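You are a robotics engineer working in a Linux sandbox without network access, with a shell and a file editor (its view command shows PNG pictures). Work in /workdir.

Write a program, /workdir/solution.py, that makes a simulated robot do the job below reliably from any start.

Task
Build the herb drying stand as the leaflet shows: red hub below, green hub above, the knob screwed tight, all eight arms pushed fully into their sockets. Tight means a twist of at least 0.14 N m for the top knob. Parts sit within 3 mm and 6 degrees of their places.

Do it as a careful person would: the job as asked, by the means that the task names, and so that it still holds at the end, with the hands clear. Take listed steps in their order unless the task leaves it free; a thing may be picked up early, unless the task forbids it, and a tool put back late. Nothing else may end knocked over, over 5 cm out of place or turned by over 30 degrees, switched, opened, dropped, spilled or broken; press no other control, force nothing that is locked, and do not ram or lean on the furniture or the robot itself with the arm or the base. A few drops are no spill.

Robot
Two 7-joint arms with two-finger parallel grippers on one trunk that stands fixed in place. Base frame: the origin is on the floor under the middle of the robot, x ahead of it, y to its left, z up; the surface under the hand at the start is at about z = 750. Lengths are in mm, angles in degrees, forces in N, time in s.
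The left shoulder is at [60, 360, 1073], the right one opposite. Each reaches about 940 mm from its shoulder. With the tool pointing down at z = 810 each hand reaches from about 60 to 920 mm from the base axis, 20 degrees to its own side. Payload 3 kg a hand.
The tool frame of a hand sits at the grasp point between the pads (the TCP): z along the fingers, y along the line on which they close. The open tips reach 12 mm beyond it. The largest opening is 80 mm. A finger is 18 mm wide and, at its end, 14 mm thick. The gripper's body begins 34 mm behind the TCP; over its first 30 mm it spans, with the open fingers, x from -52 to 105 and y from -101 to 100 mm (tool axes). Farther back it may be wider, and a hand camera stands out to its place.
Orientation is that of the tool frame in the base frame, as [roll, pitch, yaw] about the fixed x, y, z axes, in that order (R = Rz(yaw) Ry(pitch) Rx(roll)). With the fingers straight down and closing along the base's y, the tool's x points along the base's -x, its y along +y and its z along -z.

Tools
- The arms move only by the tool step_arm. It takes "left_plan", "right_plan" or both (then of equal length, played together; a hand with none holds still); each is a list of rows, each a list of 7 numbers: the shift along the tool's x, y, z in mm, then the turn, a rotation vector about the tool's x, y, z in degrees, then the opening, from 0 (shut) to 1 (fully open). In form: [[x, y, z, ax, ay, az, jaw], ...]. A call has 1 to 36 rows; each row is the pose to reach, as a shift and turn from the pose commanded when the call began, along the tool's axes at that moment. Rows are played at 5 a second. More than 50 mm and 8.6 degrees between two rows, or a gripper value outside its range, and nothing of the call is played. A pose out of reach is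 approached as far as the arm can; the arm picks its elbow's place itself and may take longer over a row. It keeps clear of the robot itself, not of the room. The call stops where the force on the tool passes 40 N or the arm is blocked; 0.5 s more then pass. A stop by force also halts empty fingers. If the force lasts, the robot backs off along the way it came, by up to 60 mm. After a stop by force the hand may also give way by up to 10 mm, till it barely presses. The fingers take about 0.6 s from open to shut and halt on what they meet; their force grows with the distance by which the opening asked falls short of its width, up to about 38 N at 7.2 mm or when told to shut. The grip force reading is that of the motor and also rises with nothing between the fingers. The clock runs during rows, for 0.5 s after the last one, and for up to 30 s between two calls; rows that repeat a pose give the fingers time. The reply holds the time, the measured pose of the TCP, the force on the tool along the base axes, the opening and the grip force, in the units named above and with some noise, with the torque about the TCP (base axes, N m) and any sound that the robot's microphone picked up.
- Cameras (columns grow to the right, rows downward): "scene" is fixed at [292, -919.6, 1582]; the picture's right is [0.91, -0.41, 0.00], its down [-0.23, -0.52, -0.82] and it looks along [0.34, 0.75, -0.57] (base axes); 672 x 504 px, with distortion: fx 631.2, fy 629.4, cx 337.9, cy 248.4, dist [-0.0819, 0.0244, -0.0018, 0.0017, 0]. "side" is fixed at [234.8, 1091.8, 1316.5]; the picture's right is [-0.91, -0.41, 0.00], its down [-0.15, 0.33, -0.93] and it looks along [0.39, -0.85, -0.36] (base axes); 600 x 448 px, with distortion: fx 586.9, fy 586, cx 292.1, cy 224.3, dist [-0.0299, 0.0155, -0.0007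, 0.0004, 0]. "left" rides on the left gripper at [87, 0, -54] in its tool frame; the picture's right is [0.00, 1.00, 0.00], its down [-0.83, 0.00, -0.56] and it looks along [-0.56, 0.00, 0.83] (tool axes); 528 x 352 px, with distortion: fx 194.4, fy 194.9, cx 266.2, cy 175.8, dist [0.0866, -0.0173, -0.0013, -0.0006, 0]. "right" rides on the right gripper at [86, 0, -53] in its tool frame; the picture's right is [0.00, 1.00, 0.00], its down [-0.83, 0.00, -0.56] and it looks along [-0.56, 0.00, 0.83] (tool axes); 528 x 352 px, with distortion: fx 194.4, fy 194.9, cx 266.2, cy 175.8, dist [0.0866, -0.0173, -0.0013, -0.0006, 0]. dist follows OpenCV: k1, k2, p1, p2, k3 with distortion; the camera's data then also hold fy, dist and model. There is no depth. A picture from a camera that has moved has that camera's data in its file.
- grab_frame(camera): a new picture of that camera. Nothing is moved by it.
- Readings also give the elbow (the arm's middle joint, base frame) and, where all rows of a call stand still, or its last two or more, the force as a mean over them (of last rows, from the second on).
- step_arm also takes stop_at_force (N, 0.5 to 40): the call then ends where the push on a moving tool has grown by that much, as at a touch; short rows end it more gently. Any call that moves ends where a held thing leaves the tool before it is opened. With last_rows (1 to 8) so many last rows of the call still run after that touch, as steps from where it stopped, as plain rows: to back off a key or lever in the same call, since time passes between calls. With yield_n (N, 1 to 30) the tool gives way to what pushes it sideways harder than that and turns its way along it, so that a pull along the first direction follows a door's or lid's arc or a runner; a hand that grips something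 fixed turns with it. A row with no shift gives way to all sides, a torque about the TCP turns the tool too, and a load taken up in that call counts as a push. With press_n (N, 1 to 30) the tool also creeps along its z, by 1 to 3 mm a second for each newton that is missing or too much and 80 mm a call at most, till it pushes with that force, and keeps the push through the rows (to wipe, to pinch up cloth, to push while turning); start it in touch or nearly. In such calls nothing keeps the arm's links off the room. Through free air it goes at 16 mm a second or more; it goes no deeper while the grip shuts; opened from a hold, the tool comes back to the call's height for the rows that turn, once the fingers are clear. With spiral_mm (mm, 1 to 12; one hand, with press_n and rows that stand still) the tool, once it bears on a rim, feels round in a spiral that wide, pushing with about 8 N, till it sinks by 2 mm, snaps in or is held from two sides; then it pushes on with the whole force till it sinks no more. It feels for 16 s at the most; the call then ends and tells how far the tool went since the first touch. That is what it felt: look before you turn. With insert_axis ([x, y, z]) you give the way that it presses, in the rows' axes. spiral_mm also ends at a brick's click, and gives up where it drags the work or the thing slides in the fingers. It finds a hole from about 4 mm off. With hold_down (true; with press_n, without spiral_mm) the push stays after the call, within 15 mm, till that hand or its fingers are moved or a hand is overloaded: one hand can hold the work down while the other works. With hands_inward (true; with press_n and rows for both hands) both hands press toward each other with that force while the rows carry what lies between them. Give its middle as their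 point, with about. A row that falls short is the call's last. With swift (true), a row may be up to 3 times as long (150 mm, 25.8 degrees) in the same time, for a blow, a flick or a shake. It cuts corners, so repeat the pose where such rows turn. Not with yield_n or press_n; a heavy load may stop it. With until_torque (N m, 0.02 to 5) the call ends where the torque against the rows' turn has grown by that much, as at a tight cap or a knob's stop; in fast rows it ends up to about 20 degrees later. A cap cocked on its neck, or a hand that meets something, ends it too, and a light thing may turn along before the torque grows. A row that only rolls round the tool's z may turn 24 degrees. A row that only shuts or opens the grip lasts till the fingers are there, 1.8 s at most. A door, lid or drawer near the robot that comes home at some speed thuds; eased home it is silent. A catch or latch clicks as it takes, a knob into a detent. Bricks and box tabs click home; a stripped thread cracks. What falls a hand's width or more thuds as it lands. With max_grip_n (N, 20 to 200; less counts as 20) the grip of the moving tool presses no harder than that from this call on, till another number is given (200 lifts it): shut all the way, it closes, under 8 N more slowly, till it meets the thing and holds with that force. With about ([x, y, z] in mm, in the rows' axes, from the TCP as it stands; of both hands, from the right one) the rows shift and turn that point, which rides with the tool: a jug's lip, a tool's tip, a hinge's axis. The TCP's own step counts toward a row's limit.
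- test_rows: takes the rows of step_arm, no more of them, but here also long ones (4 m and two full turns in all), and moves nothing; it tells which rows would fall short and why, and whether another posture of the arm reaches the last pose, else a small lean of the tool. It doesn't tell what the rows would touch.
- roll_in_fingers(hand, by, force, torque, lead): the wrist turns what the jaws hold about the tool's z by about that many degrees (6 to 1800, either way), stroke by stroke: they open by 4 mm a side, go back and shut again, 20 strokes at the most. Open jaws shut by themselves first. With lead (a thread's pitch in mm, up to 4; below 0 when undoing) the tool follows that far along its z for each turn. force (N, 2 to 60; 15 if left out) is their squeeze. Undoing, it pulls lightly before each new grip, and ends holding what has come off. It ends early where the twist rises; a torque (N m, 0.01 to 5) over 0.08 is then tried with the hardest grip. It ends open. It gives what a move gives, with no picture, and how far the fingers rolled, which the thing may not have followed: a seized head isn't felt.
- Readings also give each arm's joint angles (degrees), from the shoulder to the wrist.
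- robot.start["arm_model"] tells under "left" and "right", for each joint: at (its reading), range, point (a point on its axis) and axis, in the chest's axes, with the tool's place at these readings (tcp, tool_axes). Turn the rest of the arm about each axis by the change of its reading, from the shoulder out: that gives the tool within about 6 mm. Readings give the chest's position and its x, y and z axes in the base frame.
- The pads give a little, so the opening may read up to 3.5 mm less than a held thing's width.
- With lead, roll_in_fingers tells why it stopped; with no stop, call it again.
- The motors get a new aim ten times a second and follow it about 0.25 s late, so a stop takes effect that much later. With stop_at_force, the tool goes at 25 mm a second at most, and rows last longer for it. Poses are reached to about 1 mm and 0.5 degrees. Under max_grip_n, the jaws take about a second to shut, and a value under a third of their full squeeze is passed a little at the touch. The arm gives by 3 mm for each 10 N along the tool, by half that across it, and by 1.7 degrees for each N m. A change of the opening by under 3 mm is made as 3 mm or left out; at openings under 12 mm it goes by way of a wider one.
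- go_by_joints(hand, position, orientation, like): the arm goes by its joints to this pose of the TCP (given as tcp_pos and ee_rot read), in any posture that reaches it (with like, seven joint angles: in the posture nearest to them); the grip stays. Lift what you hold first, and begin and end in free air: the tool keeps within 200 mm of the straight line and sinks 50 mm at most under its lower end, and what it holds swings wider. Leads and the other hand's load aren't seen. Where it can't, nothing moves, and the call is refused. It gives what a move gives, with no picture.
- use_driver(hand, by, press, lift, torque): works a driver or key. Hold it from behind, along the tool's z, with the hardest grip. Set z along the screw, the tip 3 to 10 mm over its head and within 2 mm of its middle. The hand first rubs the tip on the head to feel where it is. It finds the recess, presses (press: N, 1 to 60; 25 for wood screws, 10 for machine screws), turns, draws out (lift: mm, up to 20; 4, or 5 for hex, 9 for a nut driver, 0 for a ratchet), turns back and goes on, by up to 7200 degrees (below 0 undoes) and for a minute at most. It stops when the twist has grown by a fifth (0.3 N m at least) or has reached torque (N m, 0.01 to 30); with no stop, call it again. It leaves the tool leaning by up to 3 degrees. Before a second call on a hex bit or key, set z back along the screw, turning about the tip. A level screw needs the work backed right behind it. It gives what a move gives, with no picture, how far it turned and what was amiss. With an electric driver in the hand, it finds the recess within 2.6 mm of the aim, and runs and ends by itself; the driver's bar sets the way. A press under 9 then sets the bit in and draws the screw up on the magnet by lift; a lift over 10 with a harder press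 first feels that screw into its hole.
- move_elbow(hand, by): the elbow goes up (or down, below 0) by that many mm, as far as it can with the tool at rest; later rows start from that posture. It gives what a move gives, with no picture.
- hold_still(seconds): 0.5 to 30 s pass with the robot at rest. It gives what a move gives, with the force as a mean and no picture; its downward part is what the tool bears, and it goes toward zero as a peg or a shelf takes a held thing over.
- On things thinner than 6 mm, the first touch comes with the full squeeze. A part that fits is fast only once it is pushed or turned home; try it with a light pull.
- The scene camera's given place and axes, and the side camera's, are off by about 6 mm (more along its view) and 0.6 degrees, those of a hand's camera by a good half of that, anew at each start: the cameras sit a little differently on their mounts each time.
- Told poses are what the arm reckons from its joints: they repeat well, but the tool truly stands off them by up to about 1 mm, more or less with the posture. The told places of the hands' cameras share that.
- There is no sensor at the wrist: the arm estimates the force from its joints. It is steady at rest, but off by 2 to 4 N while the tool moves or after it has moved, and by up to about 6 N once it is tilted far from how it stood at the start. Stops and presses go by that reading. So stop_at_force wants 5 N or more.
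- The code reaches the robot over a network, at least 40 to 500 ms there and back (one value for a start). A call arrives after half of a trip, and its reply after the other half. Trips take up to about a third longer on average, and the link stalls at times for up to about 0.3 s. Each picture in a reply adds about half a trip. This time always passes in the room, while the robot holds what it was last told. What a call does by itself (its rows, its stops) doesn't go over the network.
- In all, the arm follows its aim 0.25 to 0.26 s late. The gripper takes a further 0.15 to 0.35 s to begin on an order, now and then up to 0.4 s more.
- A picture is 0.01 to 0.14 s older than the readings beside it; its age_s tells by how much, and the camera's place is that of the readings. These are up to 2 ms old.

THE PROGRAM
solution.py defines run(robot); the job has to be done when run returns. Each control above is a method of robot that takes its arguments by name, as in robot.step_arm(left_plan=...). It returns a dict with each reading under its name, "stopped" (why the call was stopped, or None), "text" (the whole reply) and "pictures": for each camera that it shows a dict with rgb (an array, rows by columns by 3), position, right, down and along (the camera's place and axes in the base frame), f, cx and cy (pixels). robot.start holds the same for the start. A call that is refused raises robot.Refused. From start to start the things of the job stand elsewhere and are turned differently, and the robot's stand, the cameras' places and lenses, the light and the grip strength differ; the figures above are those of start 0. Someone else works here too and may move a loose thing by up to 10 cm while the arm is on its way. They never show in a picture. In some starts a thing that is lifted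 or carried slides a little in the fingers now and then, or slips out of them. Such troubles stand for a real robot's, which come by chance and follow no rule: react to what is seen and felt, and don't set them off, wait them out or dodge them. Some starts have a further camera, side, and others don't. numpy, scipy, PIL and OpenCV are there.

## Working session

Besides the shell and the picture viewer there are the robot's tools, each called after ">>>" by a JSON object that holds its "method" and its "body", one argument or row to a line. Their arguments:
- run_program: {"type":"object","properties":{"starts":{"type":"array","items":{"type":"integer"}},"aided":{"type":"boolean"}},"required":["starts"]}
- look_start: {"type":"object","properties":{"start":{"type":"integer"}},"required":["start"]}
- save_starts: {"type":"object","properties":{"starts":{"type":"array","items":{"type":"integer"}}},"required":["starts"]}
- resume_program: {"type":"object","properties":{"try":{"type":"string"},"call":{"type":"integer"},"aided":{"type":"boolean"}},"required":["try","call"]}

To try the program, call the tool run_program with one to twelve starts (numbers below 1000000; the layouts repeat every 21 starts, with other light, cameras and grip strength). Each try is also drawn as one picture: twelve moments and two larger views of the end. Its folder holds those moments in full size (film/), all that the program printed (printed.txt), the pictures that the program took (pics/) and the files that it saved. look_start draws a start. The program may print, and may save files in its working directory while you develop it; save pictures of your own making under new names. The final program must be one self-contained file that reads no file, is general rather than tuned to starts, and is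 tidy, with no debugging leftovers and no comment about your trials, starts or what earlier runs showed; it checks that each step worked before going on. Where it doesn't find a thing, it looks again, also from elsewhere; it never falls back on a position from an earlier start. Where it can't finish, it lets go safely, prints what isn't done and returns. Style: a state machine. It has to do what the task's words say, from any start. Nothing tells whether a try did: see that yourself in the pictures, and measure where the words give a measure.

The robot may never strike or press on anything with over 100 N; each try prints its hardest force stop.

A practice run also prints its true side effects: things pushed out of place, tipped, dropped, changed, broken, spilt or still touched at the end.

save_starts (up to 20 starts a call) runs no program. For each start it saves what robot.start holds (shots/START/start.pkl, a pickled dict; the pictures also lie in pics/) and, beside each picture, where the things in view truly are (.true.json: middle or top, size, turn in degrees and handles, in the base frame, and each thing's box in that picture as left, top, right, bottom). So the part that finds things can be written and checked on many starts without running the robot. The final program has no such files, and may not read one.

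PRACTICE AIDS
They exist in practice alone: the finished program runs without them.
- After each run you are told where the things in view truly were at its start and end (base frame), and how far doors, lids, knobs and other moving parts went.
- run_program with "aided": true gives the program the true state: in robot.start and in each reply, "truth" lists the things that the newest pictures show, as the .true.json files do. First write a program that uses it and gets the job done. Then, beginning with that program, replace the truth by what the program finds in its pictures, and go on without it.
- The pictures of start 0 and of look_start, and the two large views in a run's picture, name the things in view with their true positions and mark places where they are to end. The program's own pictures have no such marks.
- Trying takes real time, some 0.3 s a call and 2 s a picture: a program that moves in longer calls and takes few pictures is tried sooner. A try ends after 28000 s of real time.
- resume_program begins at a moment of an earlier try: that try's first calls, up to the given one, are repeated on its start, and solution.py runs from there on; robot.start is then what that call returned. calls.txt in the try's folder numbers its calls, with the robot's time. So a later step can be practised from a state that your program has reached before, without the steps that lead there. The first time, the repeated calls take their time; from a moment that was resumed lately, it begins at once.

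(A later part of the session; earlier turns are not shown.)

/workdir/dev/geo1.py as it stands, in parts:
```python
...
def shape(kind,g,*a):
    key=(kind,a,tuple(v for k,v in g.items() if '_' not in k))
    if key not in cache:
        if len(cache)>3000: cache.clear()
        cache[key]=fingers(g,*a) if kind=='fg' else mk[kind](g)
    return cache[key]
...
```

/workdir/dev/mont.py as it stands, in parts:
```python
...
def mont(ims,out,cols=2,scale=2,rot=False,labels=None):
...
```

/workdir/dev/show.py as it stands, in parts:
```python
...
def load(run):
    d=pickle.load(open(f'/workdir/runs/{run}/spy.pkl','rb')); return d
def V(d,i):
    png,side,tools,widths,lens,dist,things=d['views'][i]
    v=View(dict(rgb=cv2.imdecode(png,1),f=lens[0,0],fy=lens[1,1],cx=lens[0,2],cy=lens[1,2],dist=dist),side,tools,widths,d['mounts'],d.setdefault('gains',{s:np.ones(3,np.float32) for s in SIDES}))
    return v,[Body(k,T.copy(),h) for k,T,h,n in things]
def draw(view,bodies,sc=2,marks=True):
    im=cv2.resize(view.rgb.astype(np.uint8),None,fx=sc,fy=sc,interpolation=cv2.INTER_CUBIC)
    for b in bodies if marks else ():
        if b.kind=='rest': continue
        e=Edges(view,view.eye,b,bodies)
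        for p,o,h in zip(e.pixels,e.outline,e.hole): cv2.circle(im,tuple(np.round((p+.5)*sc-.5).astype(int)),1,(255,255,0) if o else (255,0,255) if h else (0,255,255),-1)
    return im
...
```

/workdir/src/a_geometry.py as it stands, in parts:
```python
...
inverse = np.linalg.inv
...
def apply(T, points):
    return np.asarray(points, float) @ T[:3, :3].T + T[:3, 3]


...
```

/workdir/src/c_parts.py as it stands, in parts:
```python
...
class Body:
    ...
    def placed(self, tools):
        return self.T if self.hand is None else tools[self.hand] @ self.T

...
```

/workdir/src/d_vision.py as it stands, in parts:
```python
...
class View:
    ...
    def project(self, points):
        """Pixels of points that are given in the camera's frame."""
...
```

```bash
cd /workdir && cat src/l_job.py dev/spy.py dev/build.py dev/off.py dev/show.py dev/ed.py
```

```text
# ----------------------------------------------------------------------------
# The job, as a state machine: each state does its step, checks it and names the next state
# ----------------------------------------------------------------------------

MOST_TROUBLES = 8   # in one step
HARD = 7.0          # the cost of a plan that leaves no margin


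class Job(Handler):
    def __init__(self, robot):
        super().__init__(robot)
        self.far_views = []
        self.calibrated = set()
        self.gathered = False
        self.tight = False
        self.troubles = Counter()

    def run(self):
        state = "survey"
        while state:
            try:
                state = getattr(self, state)()
            except (Trouble, self.rig.robot.Refused) as trouble:
                print(f"{state}: {trouble}")
                self.troubles[len(self.stand)] += 1
                state = "recover" if self.troubles[len(self.stand)] <= MOST_TROUBLES else "give_up"

    def choose(self):
        if len(self.calibrated) < len(SIDES):
            return "learn_cameras" if self.loose("foot") else "survey"
        if self.held:
            wanted = "foot" in self.stand and self.gathered and self.held.kind == kind_of(self.next_part)
            return "put_in" if wanted else "lay_down"
        if "foot" not in self.stand:
            return "place_foot"
        if not self.gathered:
            return "gather"
        if "knob" in self.stand and not self.tight:
            return "tighten"
        if self.next_part:
            return "draw_out" if self.unseated else "fetch"
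        return "inspect"

    def see_board(self):
        """Takes the cameras' colour casts and the board from the far views; tells if the board is as it was believed."""
        views, believed = self.rig.first_views + self.far_views, self.board
        for side in SIDES:
            self.rig.gains[side] *= colour_gains([view for view in views if view.side == side], believed)
        self.board = find_board(views) or believed
        return np.abs(np.r_[(self.board.T - believed.T)[:2, 3], self.board.half - believed.half]).max() < 25

    def survey(self):
        self.see_board()
        for _ in range(3):
            self.far_views = list(self.overview())
            if self.see_board():
                break
        self.take_stock(self.far_views, KIT)
        if not self.loose("foot"):
            raise Trouble("the foot is not to be found")
        return "choose"

    def learn_cameras(self):
        side = next(side for side in SIDES[::-1] if side not in self.calibrated)
        self.calibrate(side, self.loose("foot")[0], self.far_views)
        self.calibrated.add(side)
        self.see_board()
        self.foot_home = self.loose("foot")[0].T[:3, 3]
        for body in self.bodies():
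            self.mark_rests(body)
        return "choose"

    def place_foot(self):
        self.search()
        self.slide_foot()
        return "choose"

    def gather(self):
        """Brings nearer what would be hard to take from behind the stand."""
        post = self.stand["foot"].T @ JOINTS["post"].seat
        to_come = [Body("post", post)]
        for name in ("red", "spacer", "green", "knob"):
            for body in [body for body in self.loose(name) if body.middle[0] > post[0, 3]]:
                self.things += to_come
                plan = make_plan(self, body, seat_goals(JOINTS[name]._replace(seat=on_post(name)), post))
                self.things = self.bodies(*to_come)
                if plan is None or plan.cost > HARD:
                    self.bring_near(*self.locate(name))
            to_come.append(Body(name, post @ on_post(name)))
        self.gathered = True
        return "choose"

    def bring_near(self, body, view):
        goals = self.board_goals(body)
        plans = (make_plan(self, body, goals, avoid=self.failed_grasps, least_gap=gap) for gap in (1.0, -1.5))
        plan = next(filter(None, plans), None)
        if plan is None:
            raise Trouble(f"the {body.kind} lies where no hand can take it")
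        self.pick_up(body, plan, view)
        self.set_down()

    def choose_arm(self, goals):
        """The loose arm that is easy to put in; far ones, and those on the side to which the socket points, go first."""
        def handicap(body):
            x, y, _ = body.middle - self.stand["foot"].middle
            return 2 * ramp(np.sign(y) * goals[0].T[1, 2], 0.3, -0.3) - x / 300

        best = np.inf, None
        for body in sorted(self.loose("arm"), key=handicap):
            if best[0] > handicap(body) + 2.5 and (plan := make_plan(self, body, goals)):
                best = min(best, (plan.cost + handicap(body), body), key=first)
        return best[1]

    def fetch(self):
        name = self.next_part
        joint, kind = JOINTS[name], kind_of(name)
        goals = seat_goals(joint, self.stand[joint.host].T)
        body, view = self.locate(kind, self.choose_arm(goals) if kind == "arm" else None)
        plan = make_plan(self, body, goals, avoid=self.failed_grasps)
        if plan is None:
            self.bring_near(body, view)
            return "choose"
        self.pick_up(body, plan, view)
        return "put_in"

    def put_in(self):
        name = self.next_part
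        joint = JOINTS[name]
        goal = self.choose_goal(seat_goals(joint, self.stand[joint.host].T))
        if goal is None:
            self.set_down()
            raise Trouble(f"the {name} could not be put in as it was held")
        self.join(name, goal)
        print(f"{name}: in place")
        return "choose"

    def tighten(self):
        self.screw_knob()
        self.tight = True
        print("knob: tight")
        return "choose"

    def draw_out(self):
        """Takes a part that is not home out of its joint, to put it in anew."""
        name, body = self.unseated
        joint = JOINTS[name]
        view = self.watch_alone(apply(body.T, CLOUDS[body.kind][::7]), from_above(35, 30), skip=[body])
        measure([view], Free([body], [1.5] * 6), self.things)
        lift = body.T[:3, 2] * (joint.entry + HOVER + 15 - self.height_over_seat(name, body))
        plan = make_plan(self, body, seat_goals(joint, self.stand[joint.host].T), lift, self.failed_grasps)
        if plan is None:
            raise Trouble(f"the {name} is not home and cannot be taken")
        self.unseated = None
        self.pick_up(body, plan, view, lift)
        return "choose"

    def lay_down(self):
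        self.set_down()
        return "recover"

    def recover(self):
        self.back_out()
        if self.held and self.troubles[len(self.stand)] % 3 == 0:
            return "lay_down"
        if "foot" in self.stand:
            left_at = self.stand["foot"].middle
            self.review()
            if len(self.stand) == 1 and np.linalg.norm(self.stand["foot"].middle - left_at) > 12:
                self.stand.clear()
        self.tight &= "knob" in self.stand
        if self.calibrated:
            self.search()
        return "choose"

    def inspect(self):
        self.review()
        if self.next_part:
            raise Trouble(f"the {self.next_part} is not in its place")
        for side in SIDES:
            self.park(side)
        print("The stand is built.")

    def give_up(self):
        with suppress(Trouble, self.rig.robot.Refused):
            self.back_out()
            if self.held:
                self.set_down()
        with suppress(Trouble, self.rig.robot.Refused):
            if self.held:
                side = self.held.hand
                self.rig.go({side: shift(z=-300) @ self.rig.tools[side]}, 15, stop_at_force=TOUCH_FORCE)
                self.let_go()
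        for side in SIDES:
            with suppress(Trouble, self.rig.robot.Refused):
                self.park(side)
        undone = [name for name in JOINTS if name not in self.stand] + ["tightening the knob"] * (not self.tight)
        print("Not done:", ", ".join(undone) or "the last check")


def run(robot):
    Job(robot).run()
import pickle,time,os
np.set_printoptions(precision=2,suppress=True,linewidth=220)
class Spy:
    views=[]; t0=time.time(); job=None; calls=0; n=0; f=open('log.txt','w')
def log(*a): print(f'[{time.time()-Spy.t0:4.0f}|{Spy.job.rig.reply["time_s"]:6.1f}|c{Spy.calls}|v{len(Spy.views)-1}]',*a,file=Spy.f,flush=True)
def wrap_(cls,name,after):
    f=getattr(cls,name)
    def g(self,*a,**k):
        r=f(self,*a,**k); after(self,r,*a,**k); return r
    setattr(cls,name,g)
def snap(job): return [(b.kind,b.T.copy(),b.hand,next((n for n,x in job.stand.items() if x is b),None)) for b in job.things]
def keep(self,v,side):
    Spy.views.append([cv2.imencode('.png',v.rgb.astype(np.uint8))[1],v.side,v.tools,dict(self.widths),v.lens,v.dist,snap(Spy.job)]); v.index=len(Spy.views)-1
wrap_(Rig,'look',keep)
def idx(views): return [getattr(v,'index',-1) for v in views]
def stamp(views):
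    for v in views:
        if hasattr(v,'index'): Spy.views[v.index][6]=snap(Spy.job)
_measure=measure; _fit=fit
def measure(views,free,*a,**k):
    Spy.n+=1; r=_measure(views,free,*a,**k); Spy.n-=1
    if free.bodies[0] in Spy.job.things: log('  measure',free.bodies[0].kind,idx(views),f'{r:.2f}',free.tally[:,0].astype(int),free.step); stamp(views)
    return r
def fit(views,free,*a,**k):
    r=_fit(views,free,*a,**k)
    if not Spy.n and len(free)==2 and a[-1]==(5,3,2,2): log('  fit',idx(views),*[f'{f.bodies[0].kind} {[round(float(f.match([i])),2) for i in range(len(views))]} {f.tally[:,0].astype(int)} {f.step}' for f in free]); stamp(views)
    return r
_plan=make_plan
def make_plan(bench,body,*a,**k):
    p=_plan(bench,body,*a,**k)
    if p is None: log('  plan',body.kind,body.middle,'NONE')
    else:
        G=p.grasp.T; log('  plan',body.kind,body.middle,f'{p.side} c{p.cost:.1f} w{p.grasp.width} lean{angle(-G[:3,2],Z):.0f} z{G[2,3]:.0f} tilt{angle(-(p.T@G)[:3,2],Z):.0f}/{angle(-(p.goal.T@G)[:3,2],Z):.0f} gc{p.goal.cost:.1f}')
    return p
_vant=vantages
def vantages(rig,space,side,points,*a):
    t=time.time(); r=_vant(rig,space,side,points,*a)
    if r:
        e=(r[0][0]@rig.mounts[side])[:3,3]-points.mean(0); log(f'  vantage {side} n{len(r)} far{np.linalg.norm(e):.0f} rise{90-angle(e,Z):.0f} head{heading(e):.0f} lean{angle(-r[0][0][:3,2],Z):.0f} {time.time()-t:.1f}s')
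    return r
wrap_(Handler,'seen_in_joint',lambda s,r,name,*a:log('  in joint',name,round(r[0],2),round(s.height_over_seat(name,r[1]),1)))
wrap_(Bench,'locate',lambda s,r,*a:log('  located',r[0].kind,r[0].middle,r[0].T[:3,2]))
wrap_(Handler,'gauge',lambda s,r,*a:log('  gauge doubt',round(r[1],3)))
wrap_(Handler,'seen_height',lambda s,r,name:log('  height',round(r,1),'told',round(s.height_over_seat(name,s.held),1),'F',s.rig.forces[s.held.hand]))
wrap_(Bench,'calibrate',lambda s,r,side,*a:log('mount',side,between(s.rig.told_mounts[side],s.rig.mounts[side])))
wrap_(Bench,'take_stock',lambda s,r,*a:log('stock',[(t.kind,*t.middle.round().astype(int).tolist()) for t in s.things if t.kind!='rest']))
wrap_(Handler,'take',lambda s,r,*a:log('  took',s.rig.widths[s.held.hand],s.rig.reply[s.held.hand+'_grip_force']))
wrap_(Job,'see_board',lambda s,r:log('board',r,s.board.T[:3,3],s.board.half,s.rig.gains))
def state_(name):
    f=getattr(Job,name)
    def g(self):
        log('==',name,self.next_part); Spy.states.append((Spy.calls,name,keepjob(self))); return f(self)
    setattr(Job,name,g)
def keepjob(j):
    d={k:v for k,v in j.__dict__.items() if k not in ('rig','board','things','stand','held','grasp','far_views','unseated','survey')}
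    return pickle.dumps(dict(plain=d,things=snap(j),board=(j.board.T,j.board.half),mounts=dict(j.rig.mounts),told=j.rig.told_mounts,openings=dict(j.rig.openings),grasp=j.grasp and tuple(j.grasp),tools=j.rig.tools,joints=j.rig.joints,widths=j.rig.widths))
Spy.states=[]
for n in ('survey','learn_cameras','place_foot','gather','fetch','put_in','tighten','inspect','recover','draw_out','lay_down','give_up'):
    if hasattr(Job,n): state_(n)
import builtins
def print(*a,**k):
    if 'file' not in k: log('PRINT',*a)
    builtins.print(*a,**k)
class Count:
    def __init__(s,robot): s._r=robot; s.start=robot.start; s.Refused=robot.Refused
    def __getattr__(s,n):
        f=getattr(s._r,n)
        def g(**k):
            if Spy.job and Spy.job.rig.reply['time_s']>STOP_TIME: raise Halt
            Spy.calls+=1; r=f(**k)
            if n!='grab_frame':
                if r['stopped']: log('  STOP',n,r['stopped'],[np.array(r[x+'_force']) for x in SIDES])
                ex=[l for l in r['text'].split('\n') if l and not l.startswith(('left_','right_','time_s','chest','stopped')) and 'joints allow' not in l]
                if ex: log('  TEXT',n,ex)
            return r
        return g
RESUME=[('025_start13',257)]
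STOP_TROUBLES=9; STOP_TIME=4000
class Halt(Exception): pass
_recover=Job.recover
def recover_(self):
    Spy.troubles=getattr(Spy,'troubles',0)+1
    if Spy.troubles>=STOP_TROUBLES: 
        Spy.states.append((Spy.calls,'recover',keepjob(self)))
        for s in SIDES: self.rig.look(s)
        raise Halt
    return _recover(self)
Job.recover=recover_
def run(robot):
    robot=Count(robot); resumed=robot.start['time_s']>1
    if resumed:
        opts=[]
        for run_,call in RESUME:
            c,name,j=[s for s in pickle.load(open(f'/workdir/runs/{run_}/spy.pkl','rb'))['states'] if s[0]==call][0]; j=pickle.loads(j)
            opts.append((sum(np.linalg.norm(j['tools'][s][:3,3]-robot.start[s+'_tcp_pos']) for s in SIDES),c,name,j))
        _,c,name,j=min(opts,key=first)
        robot.start=dict(robot.start); robot.start['pictures']={s:robot._r.grab_frame(camera=s)['pictures'][s] for s in SIDES}; Spy.calls=c+2
    job=Spy.job=Job(robot)
    if resumed:
        job.__dict__.update(j['plain']); job.board=Board(*j['board']); job.rig.mounts.update(j['mounts']); job.rig.told_mounts=j['told']; job.rig.openings=j['openings']; job.grasp=j['grasp'] and Grasp(*j['grasp'])
        for kind,T,hand,n in j['things']:
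            b=Body(kind,T,hand); job.things.append(b)
            if n: job.stand[n]=b
        job.survey=lambda:name
        for h in HUBS:
            if h in job.stand and not any('arm' in n for n in job.stand): job.admit(h,job.stand[h])
    try: job.run()
    except (Trouble,Halt): pass
    except Exception:
        import traceback; log(traceback.format_exc()); print('CRASH',traceback.format_exc()[-600:])
    finally: pickle.dump(dict(views=Spy.views,gains=job.rig.gains,mounts=job.rig.mounts,told=job.rig.told_mounts,states=Spy.states),open('spy.pkl','wb'))
import sys,glob
parts=sorted(glob.glob('/workdir/src/[a-z]_*.py'))
def lib(upto='z'):
    return ''.join(open(p).read() for p in parts if p.split('/')[-1][0]<=upto)
if __name__=='__main__':
    open('/workdir/solution.py','w').write(lib(sys.argv[1])+''.join('\n\n'+open(f).read() for f in sys.argv[2:]))
from show import *
class FakeRobot:
    class Refused(Exception): pass
    def __init__(s,i): s.start=pickle.load(open(f'/workdir/shots/{i%21}/start.pkl','rb'))
def restore(run,k=-1,view=None):
    """Job as at the k-th state of a run; tools from a view."""
    d=load(run); i=int(run.split('start')[1].split('_')[0]); job=Job(FakeRobot(i))
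    c,name,j=d['states'][k]; j=pickle.loads(j)
    job.__dict__.update(j['plain']); job.board=Board(*j['board']); job.rig.mounts.update(j['mounts']); job.rig.told_mounts=j['told']; job.rig.openings=j['openings']; job.grasp=j['grasp'] and Grasp(*j['grasp'])
    for kind,T,hand,n in j['things']:
        b=Body(kind,T,hand); job.things.append(b)
        if n: job.stand[n]=b
    if 'tools' in j: job.rig.tools,job.rig.joints,job.rig.widths=j['tools'],j['joints'],j['widths']
    elif view is not None:
        job.rig.tools=dict(d['views'][view][2]); job.rig.widths=dict(d['views'][view][3])
        for s in SIDES: job.rig.joints[s]=job.rig.links[s].easiest(job.rig.tools[s])[1]
    return job,d
import sys,pickle
sys.path.insert(0,'/workdir/dev')
from build import lib
exec(lib('z')); from mont import mont
np.set_printoptions(precision=2,suppress=True,linewidth=200)
def load(run):
    d=pickle.load(open(f'/workdir/runs/{run}/spy.pkl','rb')); return d
def V(d,i):
    png,side,tools,widths,lens,dist,things=d['views'][i]
    v=View(dict(rgb=cv2.imdecode(png,1),f=lens[0,0],fy=lens[1,1],cx=lens[0,2],cy=lens[1,2],dist=dist),side,tools,widths,d['mounts'],d.setdefault('gains',{s:np.ones(3,np.float32) for s in SIDES}))
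    return v,[Body(k,T.copy(),h) for k,T,h,n in things]
def draw(view,bodies,sc=2,marks=True):
    im=cv2.resize(view.rgb.astype(np.uint8),None,fx=sc,fy=sc,interpolation=cv2.INTER_CUBIC)
    for b in bodies if marks else ():
        if b.kind=='rest': continue
        e=Edges(view,view.eye,b,bodies)
        for p,o,h in zip(e.pixels,e.outline,e.hole): cv2.circle(im,tuple(np.round((p+.5)*sc-.5).astype(int)),1,(255,255,0) if o else (255,0,255) if h else (0,255,255),-1)
    return im
if __name__=='__main__':
    d=load(sys.argv[1]); ids=[int(a) for a in sys.argv[2:]]
    cols=1 if len(ids)==1 else 2 if len(ids)<=6 else 3
    mont([draw(*V(d,i)) for i in ids],'/tmp/a.png',cols,{1:1,2:.75,3:.55}[cols],labels=ids)
def sub(f,a,b):
    f='/workdir/'+f; s=open(f).read(); assert s.count(a)==1,(f,a,s.count(a)); open(f,'w').write(s.replace(a,b))
def between_(f,a,b,new):
    """replace from the start of a up to the start of b (or the end)"""
    f='/workdir/'+f; s=open(f).read(); assert s.count(a)==1,(f,a,s.count(a)); i=s.index(a); j=len(s) if b is None else s.index(b,i+1); open(f,'w').write(s[:i]+new+s[j:])
```

```bash
cd /workdir && grep -n "PRINT" runs/032_start15/log.txt; awk '/== fetch spacer/{f=1} f{print; n++} n>75{exit}' runs/032_start15/log.txt | cut -c1-260
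```

```text
66:[ 693| 261.0|c107|v33] PRINT post: in place
92:[ 806| 313.3|c141|v47] PRINT red: in place
129:[ 991| 406.9|c190|v66] PRINT put_in: the spacer does not go in
164:[1143| 473.2|c227|v81] PRINT spacer: in place
193:[1270| 538.5|c266|v96] PRINT green: in place
220:[1346| 608.9|c303|v109] PRINT knob: in place
241:[1508| 827.0|c325|v115] PRINT knob: tight
271:[1691| 892.4|c364|v130] PRINT red arm 1: in place
302:[1921| 972.9|c405|v145] PRINT red arm 2: in place
338:[2265|1075.3|c447|v160] PRINT red arm 3: in place
370:[2653|1186.9|c489|v175] PRINT red arm 4: in place
384:[3041|1278.0|c512|v178] PRINT put_in: the green arm 1 could not be put in as it was held
435:[3618|1414.0|c561|v196] PRINT green arm 1: in place
465:[3754|1491.7|c602|v211] PRINT green arm 2: in place
497:[3841|1568.9|c643|v226] PRINT green arm 3: in place
529:[3931|1649.6|c682|v241] PRINT green arm 4: in place
551:[4004|1707.4|c695|v244] PRINT The stand is built.
[ 806| 313.3|c141|v47] == fetch spacer
[ 828| 320.5|c142|v47]   vantage right n6 far118 rise77 head-60 lean4 19.2s
[ 839| 332.0|c147|v48]   measure spacer [48] 0.94 [118] [-0.15 -0.9   0.38  0.09  0.08 -0.  ]
[ 840| 332.0|c147|v48]   located spacer [ 647.39 -136.96  774.38] [ 0. -0.  1.]
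[ 867| 332.0|c147|v48]   plan spacer [ 647.39 -136.96  774.38] right c1.8 w29.4 lean45 z20 tilt45/45 gc0.8
[ 885| 350.1|c152|v49]   measure spacer [48, 49] 0.96 [117  80] [ 0.28  0.11  1.12  0.17  0.11 -0.  ]
[ 887| 354.7|c155|v49]   took 29.1 36.0
[ 889| 357.3|c157|v50]   measure spacer [50] 0.89 [87] [ 1.13  0.42 -1.02 -0.15 -1.23 -0.15]
[ 889| 357.3|c157|v50] == put_in spacer
[ 904| 362.9|c161|v51]   measure spacer [51] 0.78 [95] [-0.4   0.18  0.21 -0.27  0.56 -0.28]
[ 905| 362.9|c161|v51]   fit [51] post [0.0] [0] [0. 0. 0. 0. 0. 0.] spacer [0.76] [87] [ 0.95  0.05 -0.46  0.01 -0.83  0.01]
[ 905| 362.9|c161|v51]   gauge doubt 3.188
[ 908| 365.1|c163|v52]   fit [52] post [0.0] [0] [0. 0. 0. 0. 0. 0.] spacer [0.76] [88] [-0.21  0.    0.07  0.09  0.05  0.09]
[ 908| 365.1|c163|v52]   gauge doubt 3.136
[ 917| 365.1|c163|v52]   vantage left n6 far173 rise4 head113 lean59 9.7s
[ 927| 371.2|c166|v53]   measure spacer [52, 53] 0.76 [88 85] [-0.58 -0.04  0.39 -0.    0.02 -0.  ]
[ 927| 371.2|c166|v53]   fit [52, 53] post [0.0, 0.95] [  0 108] [ 1.52 -1.38  0.8   0.01 -0.43  0.92] spacer [0.78, 0.66] [ 86 110] [-1.33 -0.16  0.72  0.24  0.38  0.25]
[ 927| 371.2|c166|v53]   gauge doubt 1.588
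[ 938| 371.2|c166|v53]   vantage left n6 far147 rise-3 head72 lean67 11.1s
[ 949| 379.8|c169|v54]   fit [52, 53, 54] post [0.0, 0.93, 0.9] [  0 105  68] [ 0.39 -0.47  0.17 -0.37  0.19  0.06] spacer [0.78, 0.65, 0.92] [ 88 110  94] [ 0.22  0.09 -0.03 -0.07  0.15 -0.08]
[ 949| 379.8|c169|v54]   gauge doubt 0.491
[ 955| 381.5|c172|v56]   fit [53, 55, 56] post [0.96, 0.91, 0.0] [106  68   0] [ 0.07 -0.27  0.19 -0.06  0.02 -0.1 ] spacer [0.66, 0.91, 0.79] [110  95  87] [ 0.08  0.05  0.06 -0.12 -0.15 -0.13]
[ 955| 381.5|c172|v56]   gauge doubt 0.483
[ 958| 381.5|c173|v56]   STOP step_arm stopped in row 12 (right hand): the force on the tool changed by as much as was asked; the commanded pose now lies on the row's line, as far along as the tool got [array([-0.6,  1. ,  0.6]), array([0.5, 1.4, 1.1])]
[ 961| 385.5|c175|v58]   fit [57, 58] post [0.92, 0.0] [62  0] [ 0.05 -0.27  0.   -0.1  -0.04 -0.74] spacer [0.82, 0.81] [73 88] [ 0.59 -0.04 -0.4   0.12 -0.2   0.12]
[ 961| 385.5|c175|v58]   height 56.0 told 55.2 F [0.5 1.4 1.1]
[ 969| 390.5|c179|v60]   fit [59, 60] post [0.94, 0.0] [70  0] [-0.05 -0.4   0.25 -0.16 -0.27 -0.6 ] spacer [0.88, 0.8] [94 88] [ 0.41 -0.03 -0.24  0.05 -0.25  0.05]
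[ 969| 390.5|c179|v60]   gauge doubt 1.718
[ 972| 390.5|c180|v60]   STOP step_arm stopped in row 13 (right hand): the force on the tool changed by as much as was asked; the commanded pose now lies on the row's line, as far along as the tool got [array([-1.2,  1.4,  1. ]), array([0.8, 2. , 1.7])]
[ 975| 394.5|c182|v62]   fit [61, 62] post [0.88, 0.0] [62  0] [ 0.05  0.03  0.    0.04  0.02 -0.33] spacer [0.78, 0.79] [88 86] [-0.02  0.07 -0.07  0.05  0.34  0.05]
[ 975| 394.5|c182|v62]   height 55.9 told 55.9 F [0.8 2.  1.7]
[ 982| 399.5|c186|v64]   fit [63, 64] post [0.93, 0.0] [70  0] [ 0.04  0.13  0.02 -0.01 -0.07 -0.48] spacer [0.9, 0.79] [90 87] [ 0.06  0.03 -0.11 -0.03  0.11 -0.03]
[ 982| 399.5|c186|v64]   gauge doubt 1.714
[ 986| 399.5|c187|v64]   STOP step_arm stopped in row 13 (right hand): the force on the tool changed by as much as was asked; the commanded pose now lies on the row's line, as far along as the tool got [array([-1.1,  1.4,  1.1]), array([1.3, 0. , 0.4])]
[ 988| 403.3|c189|v66]   fit [65, 66] post [0.91, 0.0] [62  0] [ 0.02  0.04  0.    0.08 -0.04 -0.27] spacer [0.82, 0.8] [89 87] [ 0.05  0.06 -0.03 -0.15  0.15 -0.16]
[ 988| 403.3|c189|v66]   height 55.5 told 55.5 F [1.3 0.  0.4]
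[ 991| 406.9|c190|v66] PRINT put_in: the spacer does not go in
[ 991| 406.9|c190|v66] == recover spacer
[1010| 413.9|c193|v66]   vantage left n6 far220 rise55 head73 lean17 9.9s
[1015| 417.8|c195|v67]   measure foot [67] 0.88 [484] [ 1.22 -0.21 -0.07  0.44 -0.49  1.51]
[1015| 417.8|c195|v67]   measure post [67] 0.96 [314] [ 0.05  0.73  0.04  0.48  0.06 -0.5 ]
[1016| 417.8|c195|v67]   measure foot [67] 1.00 [163] [ 0.34  0.16  0.04 -0.5  -0.14  0.  ]
[1027| 417.8|c195|v67]   vantage left n6 far205 rise51 head-138 lean29 11.3s
[1036| 424.1|c198|v68]   measure foot [67, 68] 0.94 [476 540] [-0.2   0.26  0.39 -0.43 -0.15 -0.33]
[1038| 424.1|c198|v68]   measure post [67, 68] 0.93 [309 377] [-1.53  0.65 -0.23  0.37  0.63 -0.19]
[1038| 424.1|c198|v68]   measure foot [67, 68] 1.00 [163 162] [ 0.06 -0.33  0.11 -0.21 -0.44 -0.  ]
[1050| 424.1|c198|v68]   vantage left n6 far204 rise38 head126 lean30 11.6s
[1063| 433.2|c202|v69]   measure foot [67, 68, 69] 0.92 [473 539 533] [-0.42  0.2   0.56  0.19 -0.05 -0.02]
[1065| 433.2|c202|v69]   measure post [67, 68, 69] 0.93 [312 378 365] [ 0.35  0.01  0.17  0.06 -0.19  0.03]
[1065| 433.2|c202|v69]   measure foot [67, 68, 69] 0.93 [163 162 168] [ 0.24 -0.23  0.22 -0.38 -0.43 -0.01]
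[1066| 433.2|c202|v69]   in joint red 0.94 -0.6
[1066| 433.2|c202|v69] == put_in spacer
[1078| 445.0|c208|v70]   measure spacer [70] 0.87 [88] [ 0.64 -0.05 -0.64 -0.32 -0.07 -0.34]
[1079| 445.0|c208|v70]   fit [70] post [0.0] [0] [0. 0. 0. 0. 0. 0.] spacer [0.87] [87] [ 0.05  0.   -0.04 -0.06 -0.04 -0.07]
[1079| 445.0|c208|v70]   gauge doubt 3.223
[1082| 447.1|c210|v71]   fit [71] post [0.0] [0] [0. 0. 0. 0. 0. 0.] spacer [0.86] [87] [ 0.08  0.   -0.06  0.01  0.    0.01]
[1082| 447.1|c210|v71]   gauge doubt 3.149
[1091| 447.1|c210|v71]   vantage left n6 far255 rise-15 head130 lean91 8.6s
[1098| 453.9|c212|v72]   fit [71, 72] post [0.0, 0.99] [  0 187] [-0.1   0.98 -0.56  0.06 -0.07  1.26] spacer [0.9, 0.9] [95 90] [-0.38 -0.19  0.53  0.37  0.78  0.38]
[1098| 453.9|c212|v72]   gauge doubt 1.648
[1114| 453.9|c212|v72]   vantage left n6 far223 rise-13 head74 lean89 15.5s
[1122| 460.0|c214|v73]   fit [71, 72, 73] post [0.0, 0.99, 0.99] [  0 187  52] [ 0.04  0.36 -0.65  0.21 -0.12  0.3 ] spacer [0.91, 0.93, 0.87] [102  95  89] [-0.46  0.    0.39  0.16  0.4   0.16]
[1122| 460.0|c214|v73]   gauge doubt 0.394
[1127| 462.1|c217|v75]   fit [72, 74, 75] post [0.99, 0.97, 0.0] [182  52   0] [-0.02  0.05 -0.23  0.01 -0.    0.15] spacer [0.93, 0.85, 0.92] [ 97  82 103] [-0.19  0.    0.12  0.04  0.09  0.04]
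[1127| 462.1|c217|v75]   gauge doubt 0.394
[1133| 466.2|c220|v77]   fit [76, 77] post [0.98, 0.0] [40  0] [-0.25 -0.49 -0.   -0.1  -0.5  -0.2 ] spacer [0.81, 0.9] [ 63 100] [ 0.05  0.05 -0.35  0.19 -0.36  0.19]
[1133| 466.2|c220|v77]   height 48.1 told 47.8 F [ 0.2 -2.3 -3. ]
[1139| 470.0|c223|v79]   fit [78, 79] post [0.76, 0.96] [16 21] [-0.1  -0.24  0.28 -0.2  -0.18 -1.97] spacer [0.81, 0.84] [65 97] [-0.2   0.03 -0.14  0.12 -0.33  0.12]
[1139| 470.0|c223|v79]   height 24.2 told 24.5 F [ 1.7 -1.8 -2.9]
[1142| 473.2|c227|v81]   measure post [80, 81] 0.77 [52 16] [-0.17 -0.04 -0.3  -0.09 -0.25 -0.98]
[1143| 473.2|c227|v81]   measure spacer [80, 81] 0.95 [38 59] [-0.13  0.1  -0.14  0.22 -0.05  0.  ]
[1143| 473.2|c227|v81] PRINT spacer: in place
[1143| 473.2|c227|v81] == fetch green
[1158| 478.6|c229|v81]   vantage right n6 far118 rise73 head-115 lean1 12.5s
[1168| 488.1|c234|v82]   measure green [82] 0.95 [269] [ 0.26  0.36  0.33 -0.09  0.25  0.22]
[1168| 488.1|c234|v82]   located green [ 637.06 -479.42  772.28] [0. 0. 1.]
```

```bash
cd /workdir && OMP_NUM_THREADS=1 python3 - <<'E'
import sys; sys.path.insert(0,'dev')
from show import *
d=load('032_start15')
ims=[]
for i in (53,54,55,57,61,65,58,72,73):
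    v,b=V(d,i)
    sp=[x for x in b if x.kind=='spacer'][0]
    c=v.project(apply(inverse(v.eye)@sp.placed(v.tools),np.array([[0,0,5.]])))[0]
    im=draw(v,b,5,True)
    x,y=(c*5).astype(int); x=np.clip(x,280,im.shape[1]-280); y=np.clip(y,280,im.shape[0]-280)
    ims.append(im[y-280:y+280,x-280:x+280])
mont(ims,'/tmp/a.png',3,0.8,labels=(53,54,55,57,61,65,58,72,73))
E
```

```text
(no output)
```

View /tmp/a.png

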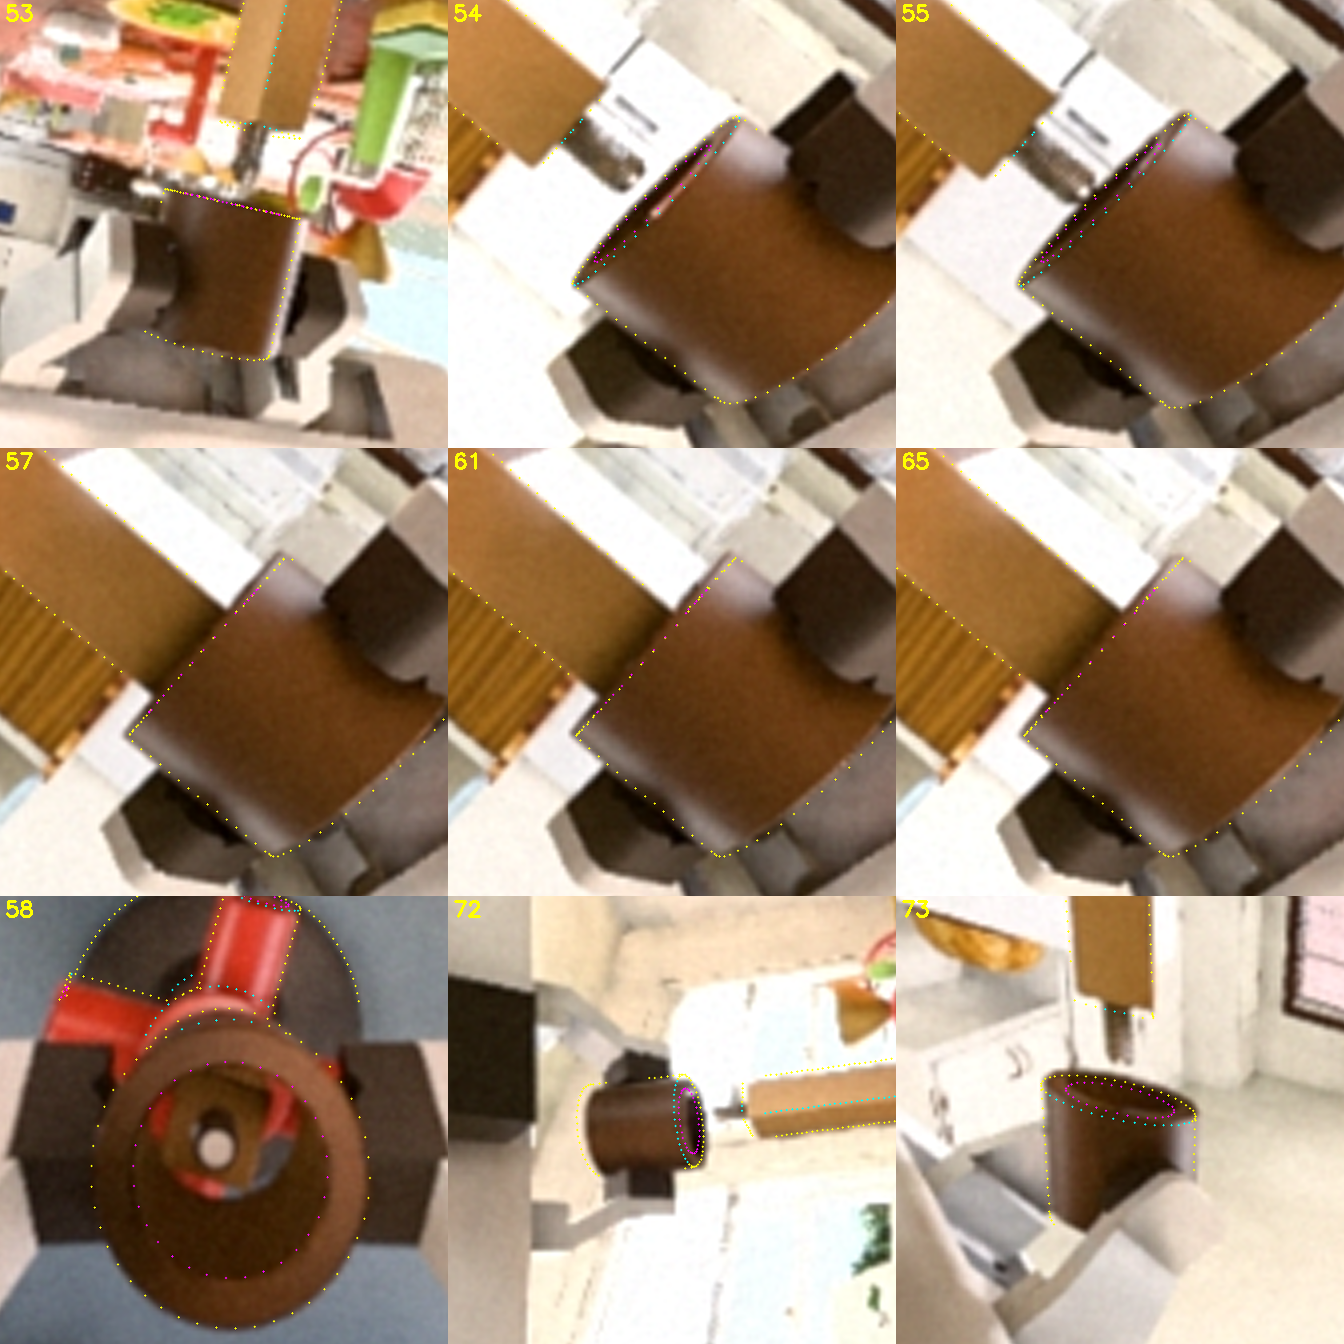

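```bash
cd /workdir && grep -n "PRINT" runs/032_start37/log.txt | cut -c1-150; L=$(grep -n "does not go in" runs/032_start37/log.txt | head -1 | cut -d: -f1); sed -n "$((L-32)),$((L+75))p" runs/032_start37/log.txt | cut -c1-230
```

```text
59:[ 613| 228.3|c90|v30] PRINT post: in place
85:[ 732| 288.2|c126|v44] PRINT red: in place
114:[ 878| 359.9|c165|v59] PRINT spacer: in place
143:[1018| 430.3|c206|v74] PRINT green: in place
173:[1206| 510.9|c247|v89] PRINT knob: in place
194:[1385| 732.0|c269|v95] PRINT knob: tight
224:[1468| 795.7|c305|v110] PRINT red arm 1: in place
255:[1655| 875.6|c345|v125] PRINT red arm 2: in place
286:[1895| 967.3|c387|v140] PRINT red arm 3: in place
322:[2301|1088.6|c434|v159] PRINT put_in: the red arm 4 does not go in
347:[2580|1174.1|c463|v165] PRINT put_in: the red arm 1 could not be put in as it was held
395:[3090|1319.1|c515|v183] PRINT red arm 4: in place
428:[3539|1425.0|c554|v198] PRINT green arm 1: in place
458:[3733|1504.8|c591|v213] PRINT green arm 2: in place
493:[3841|1593.2|c632|v228] PRINT green arm 3: in place
527:[3958|1689.1|c673|v243] PRINT green arm 4: in place
549:[4025|1745.5|c684|v246] PRINT The stand is built.
[2059| 967.3|c387|v140]   plan arm [629.77 145.1  772.6 ] left c2.9 w11.1 lean50 z90 tilt40/28 gc0.0
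[2094|1003.2|c390|v140]   vantage left n6 far132 rise67 head62 lean3 22.9s
[2099|1011.8|c393|v141]   measure arm [141] 0.97 [106] [ 0.77  1.31  0.16 -0.   -0.03  0.28]
[2106|1011.8|c393|v141]   located arm [677.84 144.65 773.16] [ 0. -1.  0.]
[2167|1011.8|c393|v141]   plan arm [677.84 144.65 773.16] left c2.7 w11.1 lean50 z87 tilt40/36 gc0.0
[2184|1033.8|c397|v142]   measure arm [141, 142] 0.99 [109 116] [ 0.12 -0.21  0.29 -0.05 -0.08 -0.  ]
[2187|1039.5|c400|v142]   took 11.2 36.9
[2190|1042.2|c402|v143]   measure arm [143] 0.99 [79] [-0.36  0.19 -0.8  -0.08  0.94  0.04]
[2190|1042.2|c402|v143] == put_in red arm 4
[2200|1048.4|c406|v144]   measure arm [144] 0.95 [79] [ 0.2   0.01 -1.15  0.02  0.09 -0.03]
[2200|1048.4|c406|v144]   fit [144] red [0.99] [50] [-0.14 -0.38 -0.13  0.18 -0.16 -0.62] arm [0.95] [79] [ 0.16 -0.03 -0.91 -0.   -0.05  0.  ]
[2200|1048.4|c406|v144]   gauge doubt 1.876
[2204|1050.6|c408|v145]   fit [145] red [0.98] [81] [ 0.26 -0.4   0.12 -0.42 -0.14  0.29] arm [0.99] [79] [ 0.36  0.06  0.25 -0.04 -0.83  0.05]
[2204|1050.6|c408|v145]   gauge doubt 1.477
[2225|1050.6|c408|v145]   vantage right n6 far256 rise-14 head-113 lean83 21.1s
[2234|1059.6|c411|v146]   fit [145, 146] red [0.99, 0.93] [ 80 130] [ 0.08 -0.22  0.22 -0.11 -0.03 -0.09] arm [0.99, 0.94] [79 87] [-0.14 -0.01  2.71  0.02 -0.45 -0.02]
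[2234|1059.6|c411|v146]   gauge doubt 0.448
[2253|1059.6|c411|v146]   vantage right n6 far246 rise-13 head-114 lean81 19.0s
[2260|1065.9|c413|v147]   fit [145, 146, 147] red [0.98, 0.94, 0.93] [ 80 127 131] [ 0.23 -0.67 -0.07 -0.23 -0.    0.03] arm [0.99, 0.92, 0.96] [77 87 86] [-0.2  -0.08  0.3   0.03  0.23 -0.01]
[2260|1065.9|c413|v147]   gauge doubt 0.269
[2265|1067.8|c416|v149]   fit [146, 148, 149] red [0.92, 0.92, 0.98] [129 120  82] [ 0.24 -0.19  0.04 -0.12  0.12  0.14] arm [0.93, 0.94, 0.99] [87 86 77] [ 0.34  0.03  0.08 -0.01 -0.2   0.01]
[2265|1067.8|c416|v149]   gauge doubt 0.268
[2270|1070.7|c419|v151]   fit [150, 151] red [0.96, 0.88] [ 86 112] [-0.11 -0.66 -0.15  0.02 -0.12  0.7 ] arm [0.98, 0.86] [68 78] [-1.78  0.02 -1.41  0.01  0.08 -0.02]
[2270|1070.7|c419|v151]   height 15.4 told 12.4 F [-2.4  0.5  1.4]
[2279|1075.2|c423|v153]   fit [152, 153] red [0.93, 0.98] [124  83] [-0.12 -0.5  -0.15 -0.2  -0.02  0.65] arm [0.98, 0.97] [86 77] [-0.1  -0.04 -0.07  0.01  0.08 -0.01]
[2279|1075.2|c423|v153]   gauge doubt 0.299
[2285|1078.0|c426|v155]   fit [154, 155] red [0.96, 0.9] [ 88 112] [ 0.06 -0.24  0.01  0.08  0.05  0.25] arm [0.98, 0.92] [69 78] [-1.49  0.08 -0.85 -0.02  0.04 -0.  ]
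[2285|1078.0|c426|v155]   height 15.1 told 13.0 F [-0.5  1.4  3.4]
[2293|1082.6|c430|v157]   fit [156, 157] red [0.91, 0.98] [120  81] [ 0.02 -0.18  0.02 -0.1   0.12 -0.16] arm [0.93, 1.0] [88 77] [ 0.1   0.03  0.06 -0.01 -0.08  0.  ]
[2293|1082.6|c430|v157]   gauge doubt 0.303
[2299|1085.4|c433|v159]   fit [158, 159] red [0.93, 0.88] [ 88 113] [ 0.05 -0.03 -0.18  0.18 -0.09  0.41] arm [0.98, 0.89] [68 77] [-1.37  0.01 -1.1   0.    0.15 -0.01]
[2299|1085.4|c433|v159]   height 15.2 told 13.0 F [-1.4 -0.6  0.6]
[2301|1088.6|c434|v159] PRINT put_in: the red arm 4 does not go in
[2301|1088.6|c434|v159] == recover red arm 4
[2327|1094.0|c437|v159]   vantage right n6 far213 rise64 head-89 lean24 20.6s
[2337|1101.9|c440|v160]   measure foot [160] 0.86 [757] [ 1.11 -0.65 -0.05 -0.03 -0.24 -0.  ]
[2339|1101.9|c440|v160]   measure post [160] 0.87 [624] [ 0.38  0.74 -0.04  0.47 -0.26 -0.  ]
[2340|1101.9|c440|v160]   measure foot [160] 0.97 [122] [ 0.26 -0.05 -0.01  0.09 -0.09  0.  ]
[2360|1101.9|c440|v160]   vantage right n6 far193 rise53 head135 lean35 20.2s
[2369|1109.4|c442|v161]   measure foot [160, 161] 0.87 [750 697] [-0.77  0.66  0.22  0.01  0.04  0.03]
[2373|1109.4|c442|v161]   measure post [160, 161] 0.86 [628 605] [ 0.1   0.56  0.06  0.26 -0.04  0.04]
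[2373|1109.4|c442|v161]   measure foot [160, 161] 0.98 [125  91] [ 0.19  0.01 -0.03  0.13 -0.63  0.01]
[2382|1109.4|c442|v161]   vantage right n6 far218 rise39 head-162 lean32 8.9s
[2399|1118.6|c445|v162]   measure foot [160, 161, 162] 0.87 [753 696 996] [-0.49 -0.15  0.15 -0.07  0.04  0.  ]
[2406|1118.6|c445|v162]   measure post [160, 161, 162] 0.86 [628 605 827] [-0.1   0.26  0.06  0.09  0.03 -0.01]
[2407|1118.6|c445|v162]   measure foot [160, 161, 162] 0.97 [123  91 167] [ 0.17  0.02 -0.12  0.2  -0.81  0.01]
[2409|1118.6|c445|v162]   in joint red arm 3 0.94 -1.2
[2416|1118.6|c445|v162]   in joint red arm 2 0.75 -0.1
[2426|1118.6|c445|v162]   in joint red arm 1 0.82 5.0
[2429|1118.6|c445|v162]   vantage right n6 far256 rise80 head-121 lean38 2.6s
[2445|1130.8|c448|v163] stock [('foot', 754, -115, 769), ('red', 754, -114, 905), ('green', 754, -114, 961), ('spacer', 754, -114, 933), ('knob', 754, -114, 992), ('post', 754, -114, 865), ('arm', 681, -346, 774), ('arm', 632, -34
[2466|1130.8|c448|v163]   vantage right n6 far296 rise88 head-108 lean20 20.6s
[2482|1139.3|c451|v164] stock [('foot', 754, -115, 769), ('red', 754, -114, 905), ('green', 754, -114, 961), ('spacer', 754, -114, 933), ('knob', 754, -114, 992), ('post', 754, -114, 865), ('arm', 681, -346, 774), ('arm', 632, -34
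[2488|1139.3|c451|v164]   vantage right n6 far259 rise85 head7 lean30 5.8s
[2504|1147.2|c455|v165] stock [('foot', 754, -115, 769), ('red', 754, -114, 905), ('green', 754, -114, 961), ('spacer', 754, -114, 933), ('knob', 754, -114, 992), ('post', 754, -114, 865), ('arm', 681, -346, 774), ('arm', 632, -34
[2536|1147.2|c455|v165] stock [('foot', 754, -115, 769), ('red', 754, -114, 905), ('green', 754, -114, 961), ('spacer', 754, -114, 933), ('knob', 754, -114, 992), ('post', 754, -114, 865), ('arm', 730, -194, 918), ('arm', 16, 0, 1
[2536|1147.2|c455|v165] == put_in red arm 1
[2580|1174.1|c463|v165] PRINT put_in: the red arm 1 could not be put in as it was held
[2580|1174.1|c463|v165] == recover red arm 1
[2603|1179.8|c466|v165]   vantage right n6 far195 rise62 head67 lean17 16.0s
[2610|1187.3|c469|v166]   measure foot [166] 0.90 [698] [ 0.79  0.01  0.06  0.17 -0.11 -0.02]
[2612|1187.3|c469|v166]   measure post [166] 0.87 [565] [ 0.13 -0.08  0.08 -0.02 -0.07  0.  ]
[2612|1187.3|c469|v166]   measure foot [166] 0.99 [132] [ 0.14  0.07  0.07 -0.02 -0.22 -0.  ]
[2628|1187.3|c469|v166]   vantage right n6 far238 rise57 head-139 lean2 16.0s
[2638|1196.2|c472|v167]   measure foot [166, 167] 0.89 [695 828] [-0.57 -0.48  0.22 -0.29  0.11  0.14]
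[2642|1196.2|c472|v167]   measure post [166, 167] 0.87 [560 693] [-0.26 -0.03 -0.   -0.03  0.11 -0.02]
[2643|1196.2|c472|v167]   measure foot [166, 167] 0.99 [131 137] [-0.28  0.06 -0.02  0.08 -0.45 -0.  ]
[2654|1196.2|c472|v167]   vantage right n6 far205 rise50 head-53 lean51 10.6s
[2666|1205.6|c475|v168]   measure foot [166, 167, 168] 0.88 [696 828 872] [ 0.08  0.41  0.06  0.13 -0.08 -0.03]
[2673|1205.6|c475|v168]   measure post [166, 167, 168] 0.87 [565 688 707] [ 0.16 -0.05 -0.05 -0.02 -0.08  0.01]
[2674|1205.6|c475|v168]   measure foot [166, 167, 168] 0.99 [133 138 165] [ 0.02  0.05  0.07  0.37 -0.16 -0.01]
[2682|1205.6|c475|v168]   in joint red arm 3 0.94 -1.3
[2694|1205.6|c475|v168]   in joint red arm 2 0.8 -0.8
[2700|1205.6|c475|v168]   in joint red arm 1 0.86 -0.8
[2700|1205.6|c475|v168] == fetch red arm 4
[2749|1205.6|c475|v168]   plan arm [724.38 143.31 772.72] left c3.5 w11.1 lean50 z90 tilt40/29 gc0.0
[2813|1205.6|c475|v168]   plan arm [633.38 -17.14 774.49] left c1.6 w11.1 lean50 z87 tilt40/37 gc0.0
[2830|1205.6|c475|v168]   vantage right n6 far130 rise60 head155 lean0 16.5s
[2850|1240.4|c479|v169]   measure arm [169] 0.91 [117] [-3.8  -4.15 -0.36  0.    0.08  0.18]
[2858|1240.4|c479|v169]   located arm [633.32 -16.1  764.98] [-0.5  -0.87 -0.  ]
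[2925|1240.4|c479|v169]   plan arm [633.32 -16.1  764.98] left c7.8 w11.1 lean90 z70 tilt0/75 gc0.0
[2940|1268.8|c486|v170]   measure arm [169, 170] 1.00 [118 111] [ 0.42  0.35 -0.66 -0.03  0.01 -0.  ]
[2943|1274.0|c489|v170]   took 10.5 36.8
[2946|1277.4|c491|v171]   measure arm [171] 0.97 [73] [-0.25  0.21 -0.71 -0.12 -0.23 -0.11]
[2946|1277.4|c491|v171] == put_in red arm 4
[2957|1282.5|c494|v172]   measure arm [172] 0.87 [73] [ 0.27 -0.11  0.07  0.06 -0.32  0.11]
[2958|1282.5|c494|v172]   fit [172] red [0.5] [11] [ 0.12 -0.03 -0.05 -0.03  0.18 -0.34] arm [0.86] [73] [ 0.06 -0.04 -0.06  0.02 -0.13  0.01]
[2958|1282.5|c494|v172]   gauge doubt 2.262
[2960|1284.5|c496|v173]   fit [173] red [0.29] [9] [-0.46 -0.34  0.45  1.01 -0.67  1.37] arm [0.83] [78] [-0.09 -0.03 -1.3   0.01 -2.74  0.41]
[2960|1284.5|c496|v173]   gauge doubt 2.011
[2982|1284.5|c496|v173]   vantage right n6 far218 rise58 head-111 lean8 21.8s
[2993|1293.0|c499|v174]   fit [173, 174] red [0.41, 0.91] [ 15 155] [ 0.62 -0.04 -0.57 -0.81  0.53 -1.08] arm [0.85, 0.98] [ 72 108] [-0.    0.02  2.3   0.01  2.93 -0.42]
[2993|1293.0|c499|v174]   gauge doubt 0.369
[3011|1293.0|c499|v174]   vantage right n6 far174 rise-25 head-141 lean82 17.8s
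[3029|1303.8|c502|v175]   fit [173, 174, 175] red [0.52, 0.91, 0.96] [ 18 155  70] [ 0.26  0.32 -0.27  0.17 -0.13  0.16] arm [0.81, 1.0, 0.99] [ 71 108  99] [ 0.2   0.07  0.09 -0.05  0.07  0.01]
[3029|1303.8|c502|v175]   gauge doubt 0.241
[3035|1306.2|c505|v177]   fit [174, 176, 177] red [0.92, 1.0, 0.56] [156  60  19] [ 0.28  0.22 -0.32  0.15 -0.1  -0.01] arm [1.0, 1.0, 0.84] [108 100  72] [ 0.08 -0.05  0.06  0.03  0.03  0.02]
[3035|1306.2|c505|v177]   gauge doubt 0.229
[3042|1309.0|c508|v179]   fit [178, 179] red [0.54, 0.98] [20 61] [-0.17 -0.24 -0.    0.66 -0.04  0.17] arm [0.94, 0.97] [70 91] [-0.32  0.02 -0.83 -0.01  0.47 -0.08]
[3042|1309.0|c508|v179]   height 14.0 told 12.7 F [ 0.4 -1.6 -2.8]
[3063|1312.3|c511|v181]   measure red [180, 181] 0.75 [26 60] [ 0.06 -0.38  0.07  0.31  0.06 -0.78]
[3064|1312.3|c511|v181]   fit [180, 181] red [0.54, 0.8] [27 58] [ 0.01 -0.55 -0.03  0.42  0.07 -0.79] arm [0.96, 0.95] [57 85] [-0.2   0.09 -0.52 -0.06  0.84 -0.22]
[3064|1312.3|c511|v181]   height -0.7 told -2.0 F [-1.8 -4.   1.5]
[3087|1319.1|c515|v183]   measure red [182, 183] 0.74 [131  81] [-0.58 -0.24  0.02  0.23  0.06  0.42]
[3090|1319.1|c515|v183]   measure arm [182, 183] 0.83 [98 99] [ 0.    0.09  0.2  -2.48  2.88  0.  ]
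[3090|1319.1|c515|v183] PRINT red arm 4: in place
[3090|1319.1|c515|v183] == fetch green arm 1
[3149|1319.1|c515|v183]   plan arm [724.38 143.31 772.72] left c7.6 w11.1 lean110 z84 tilt20/45 gc0.0
```

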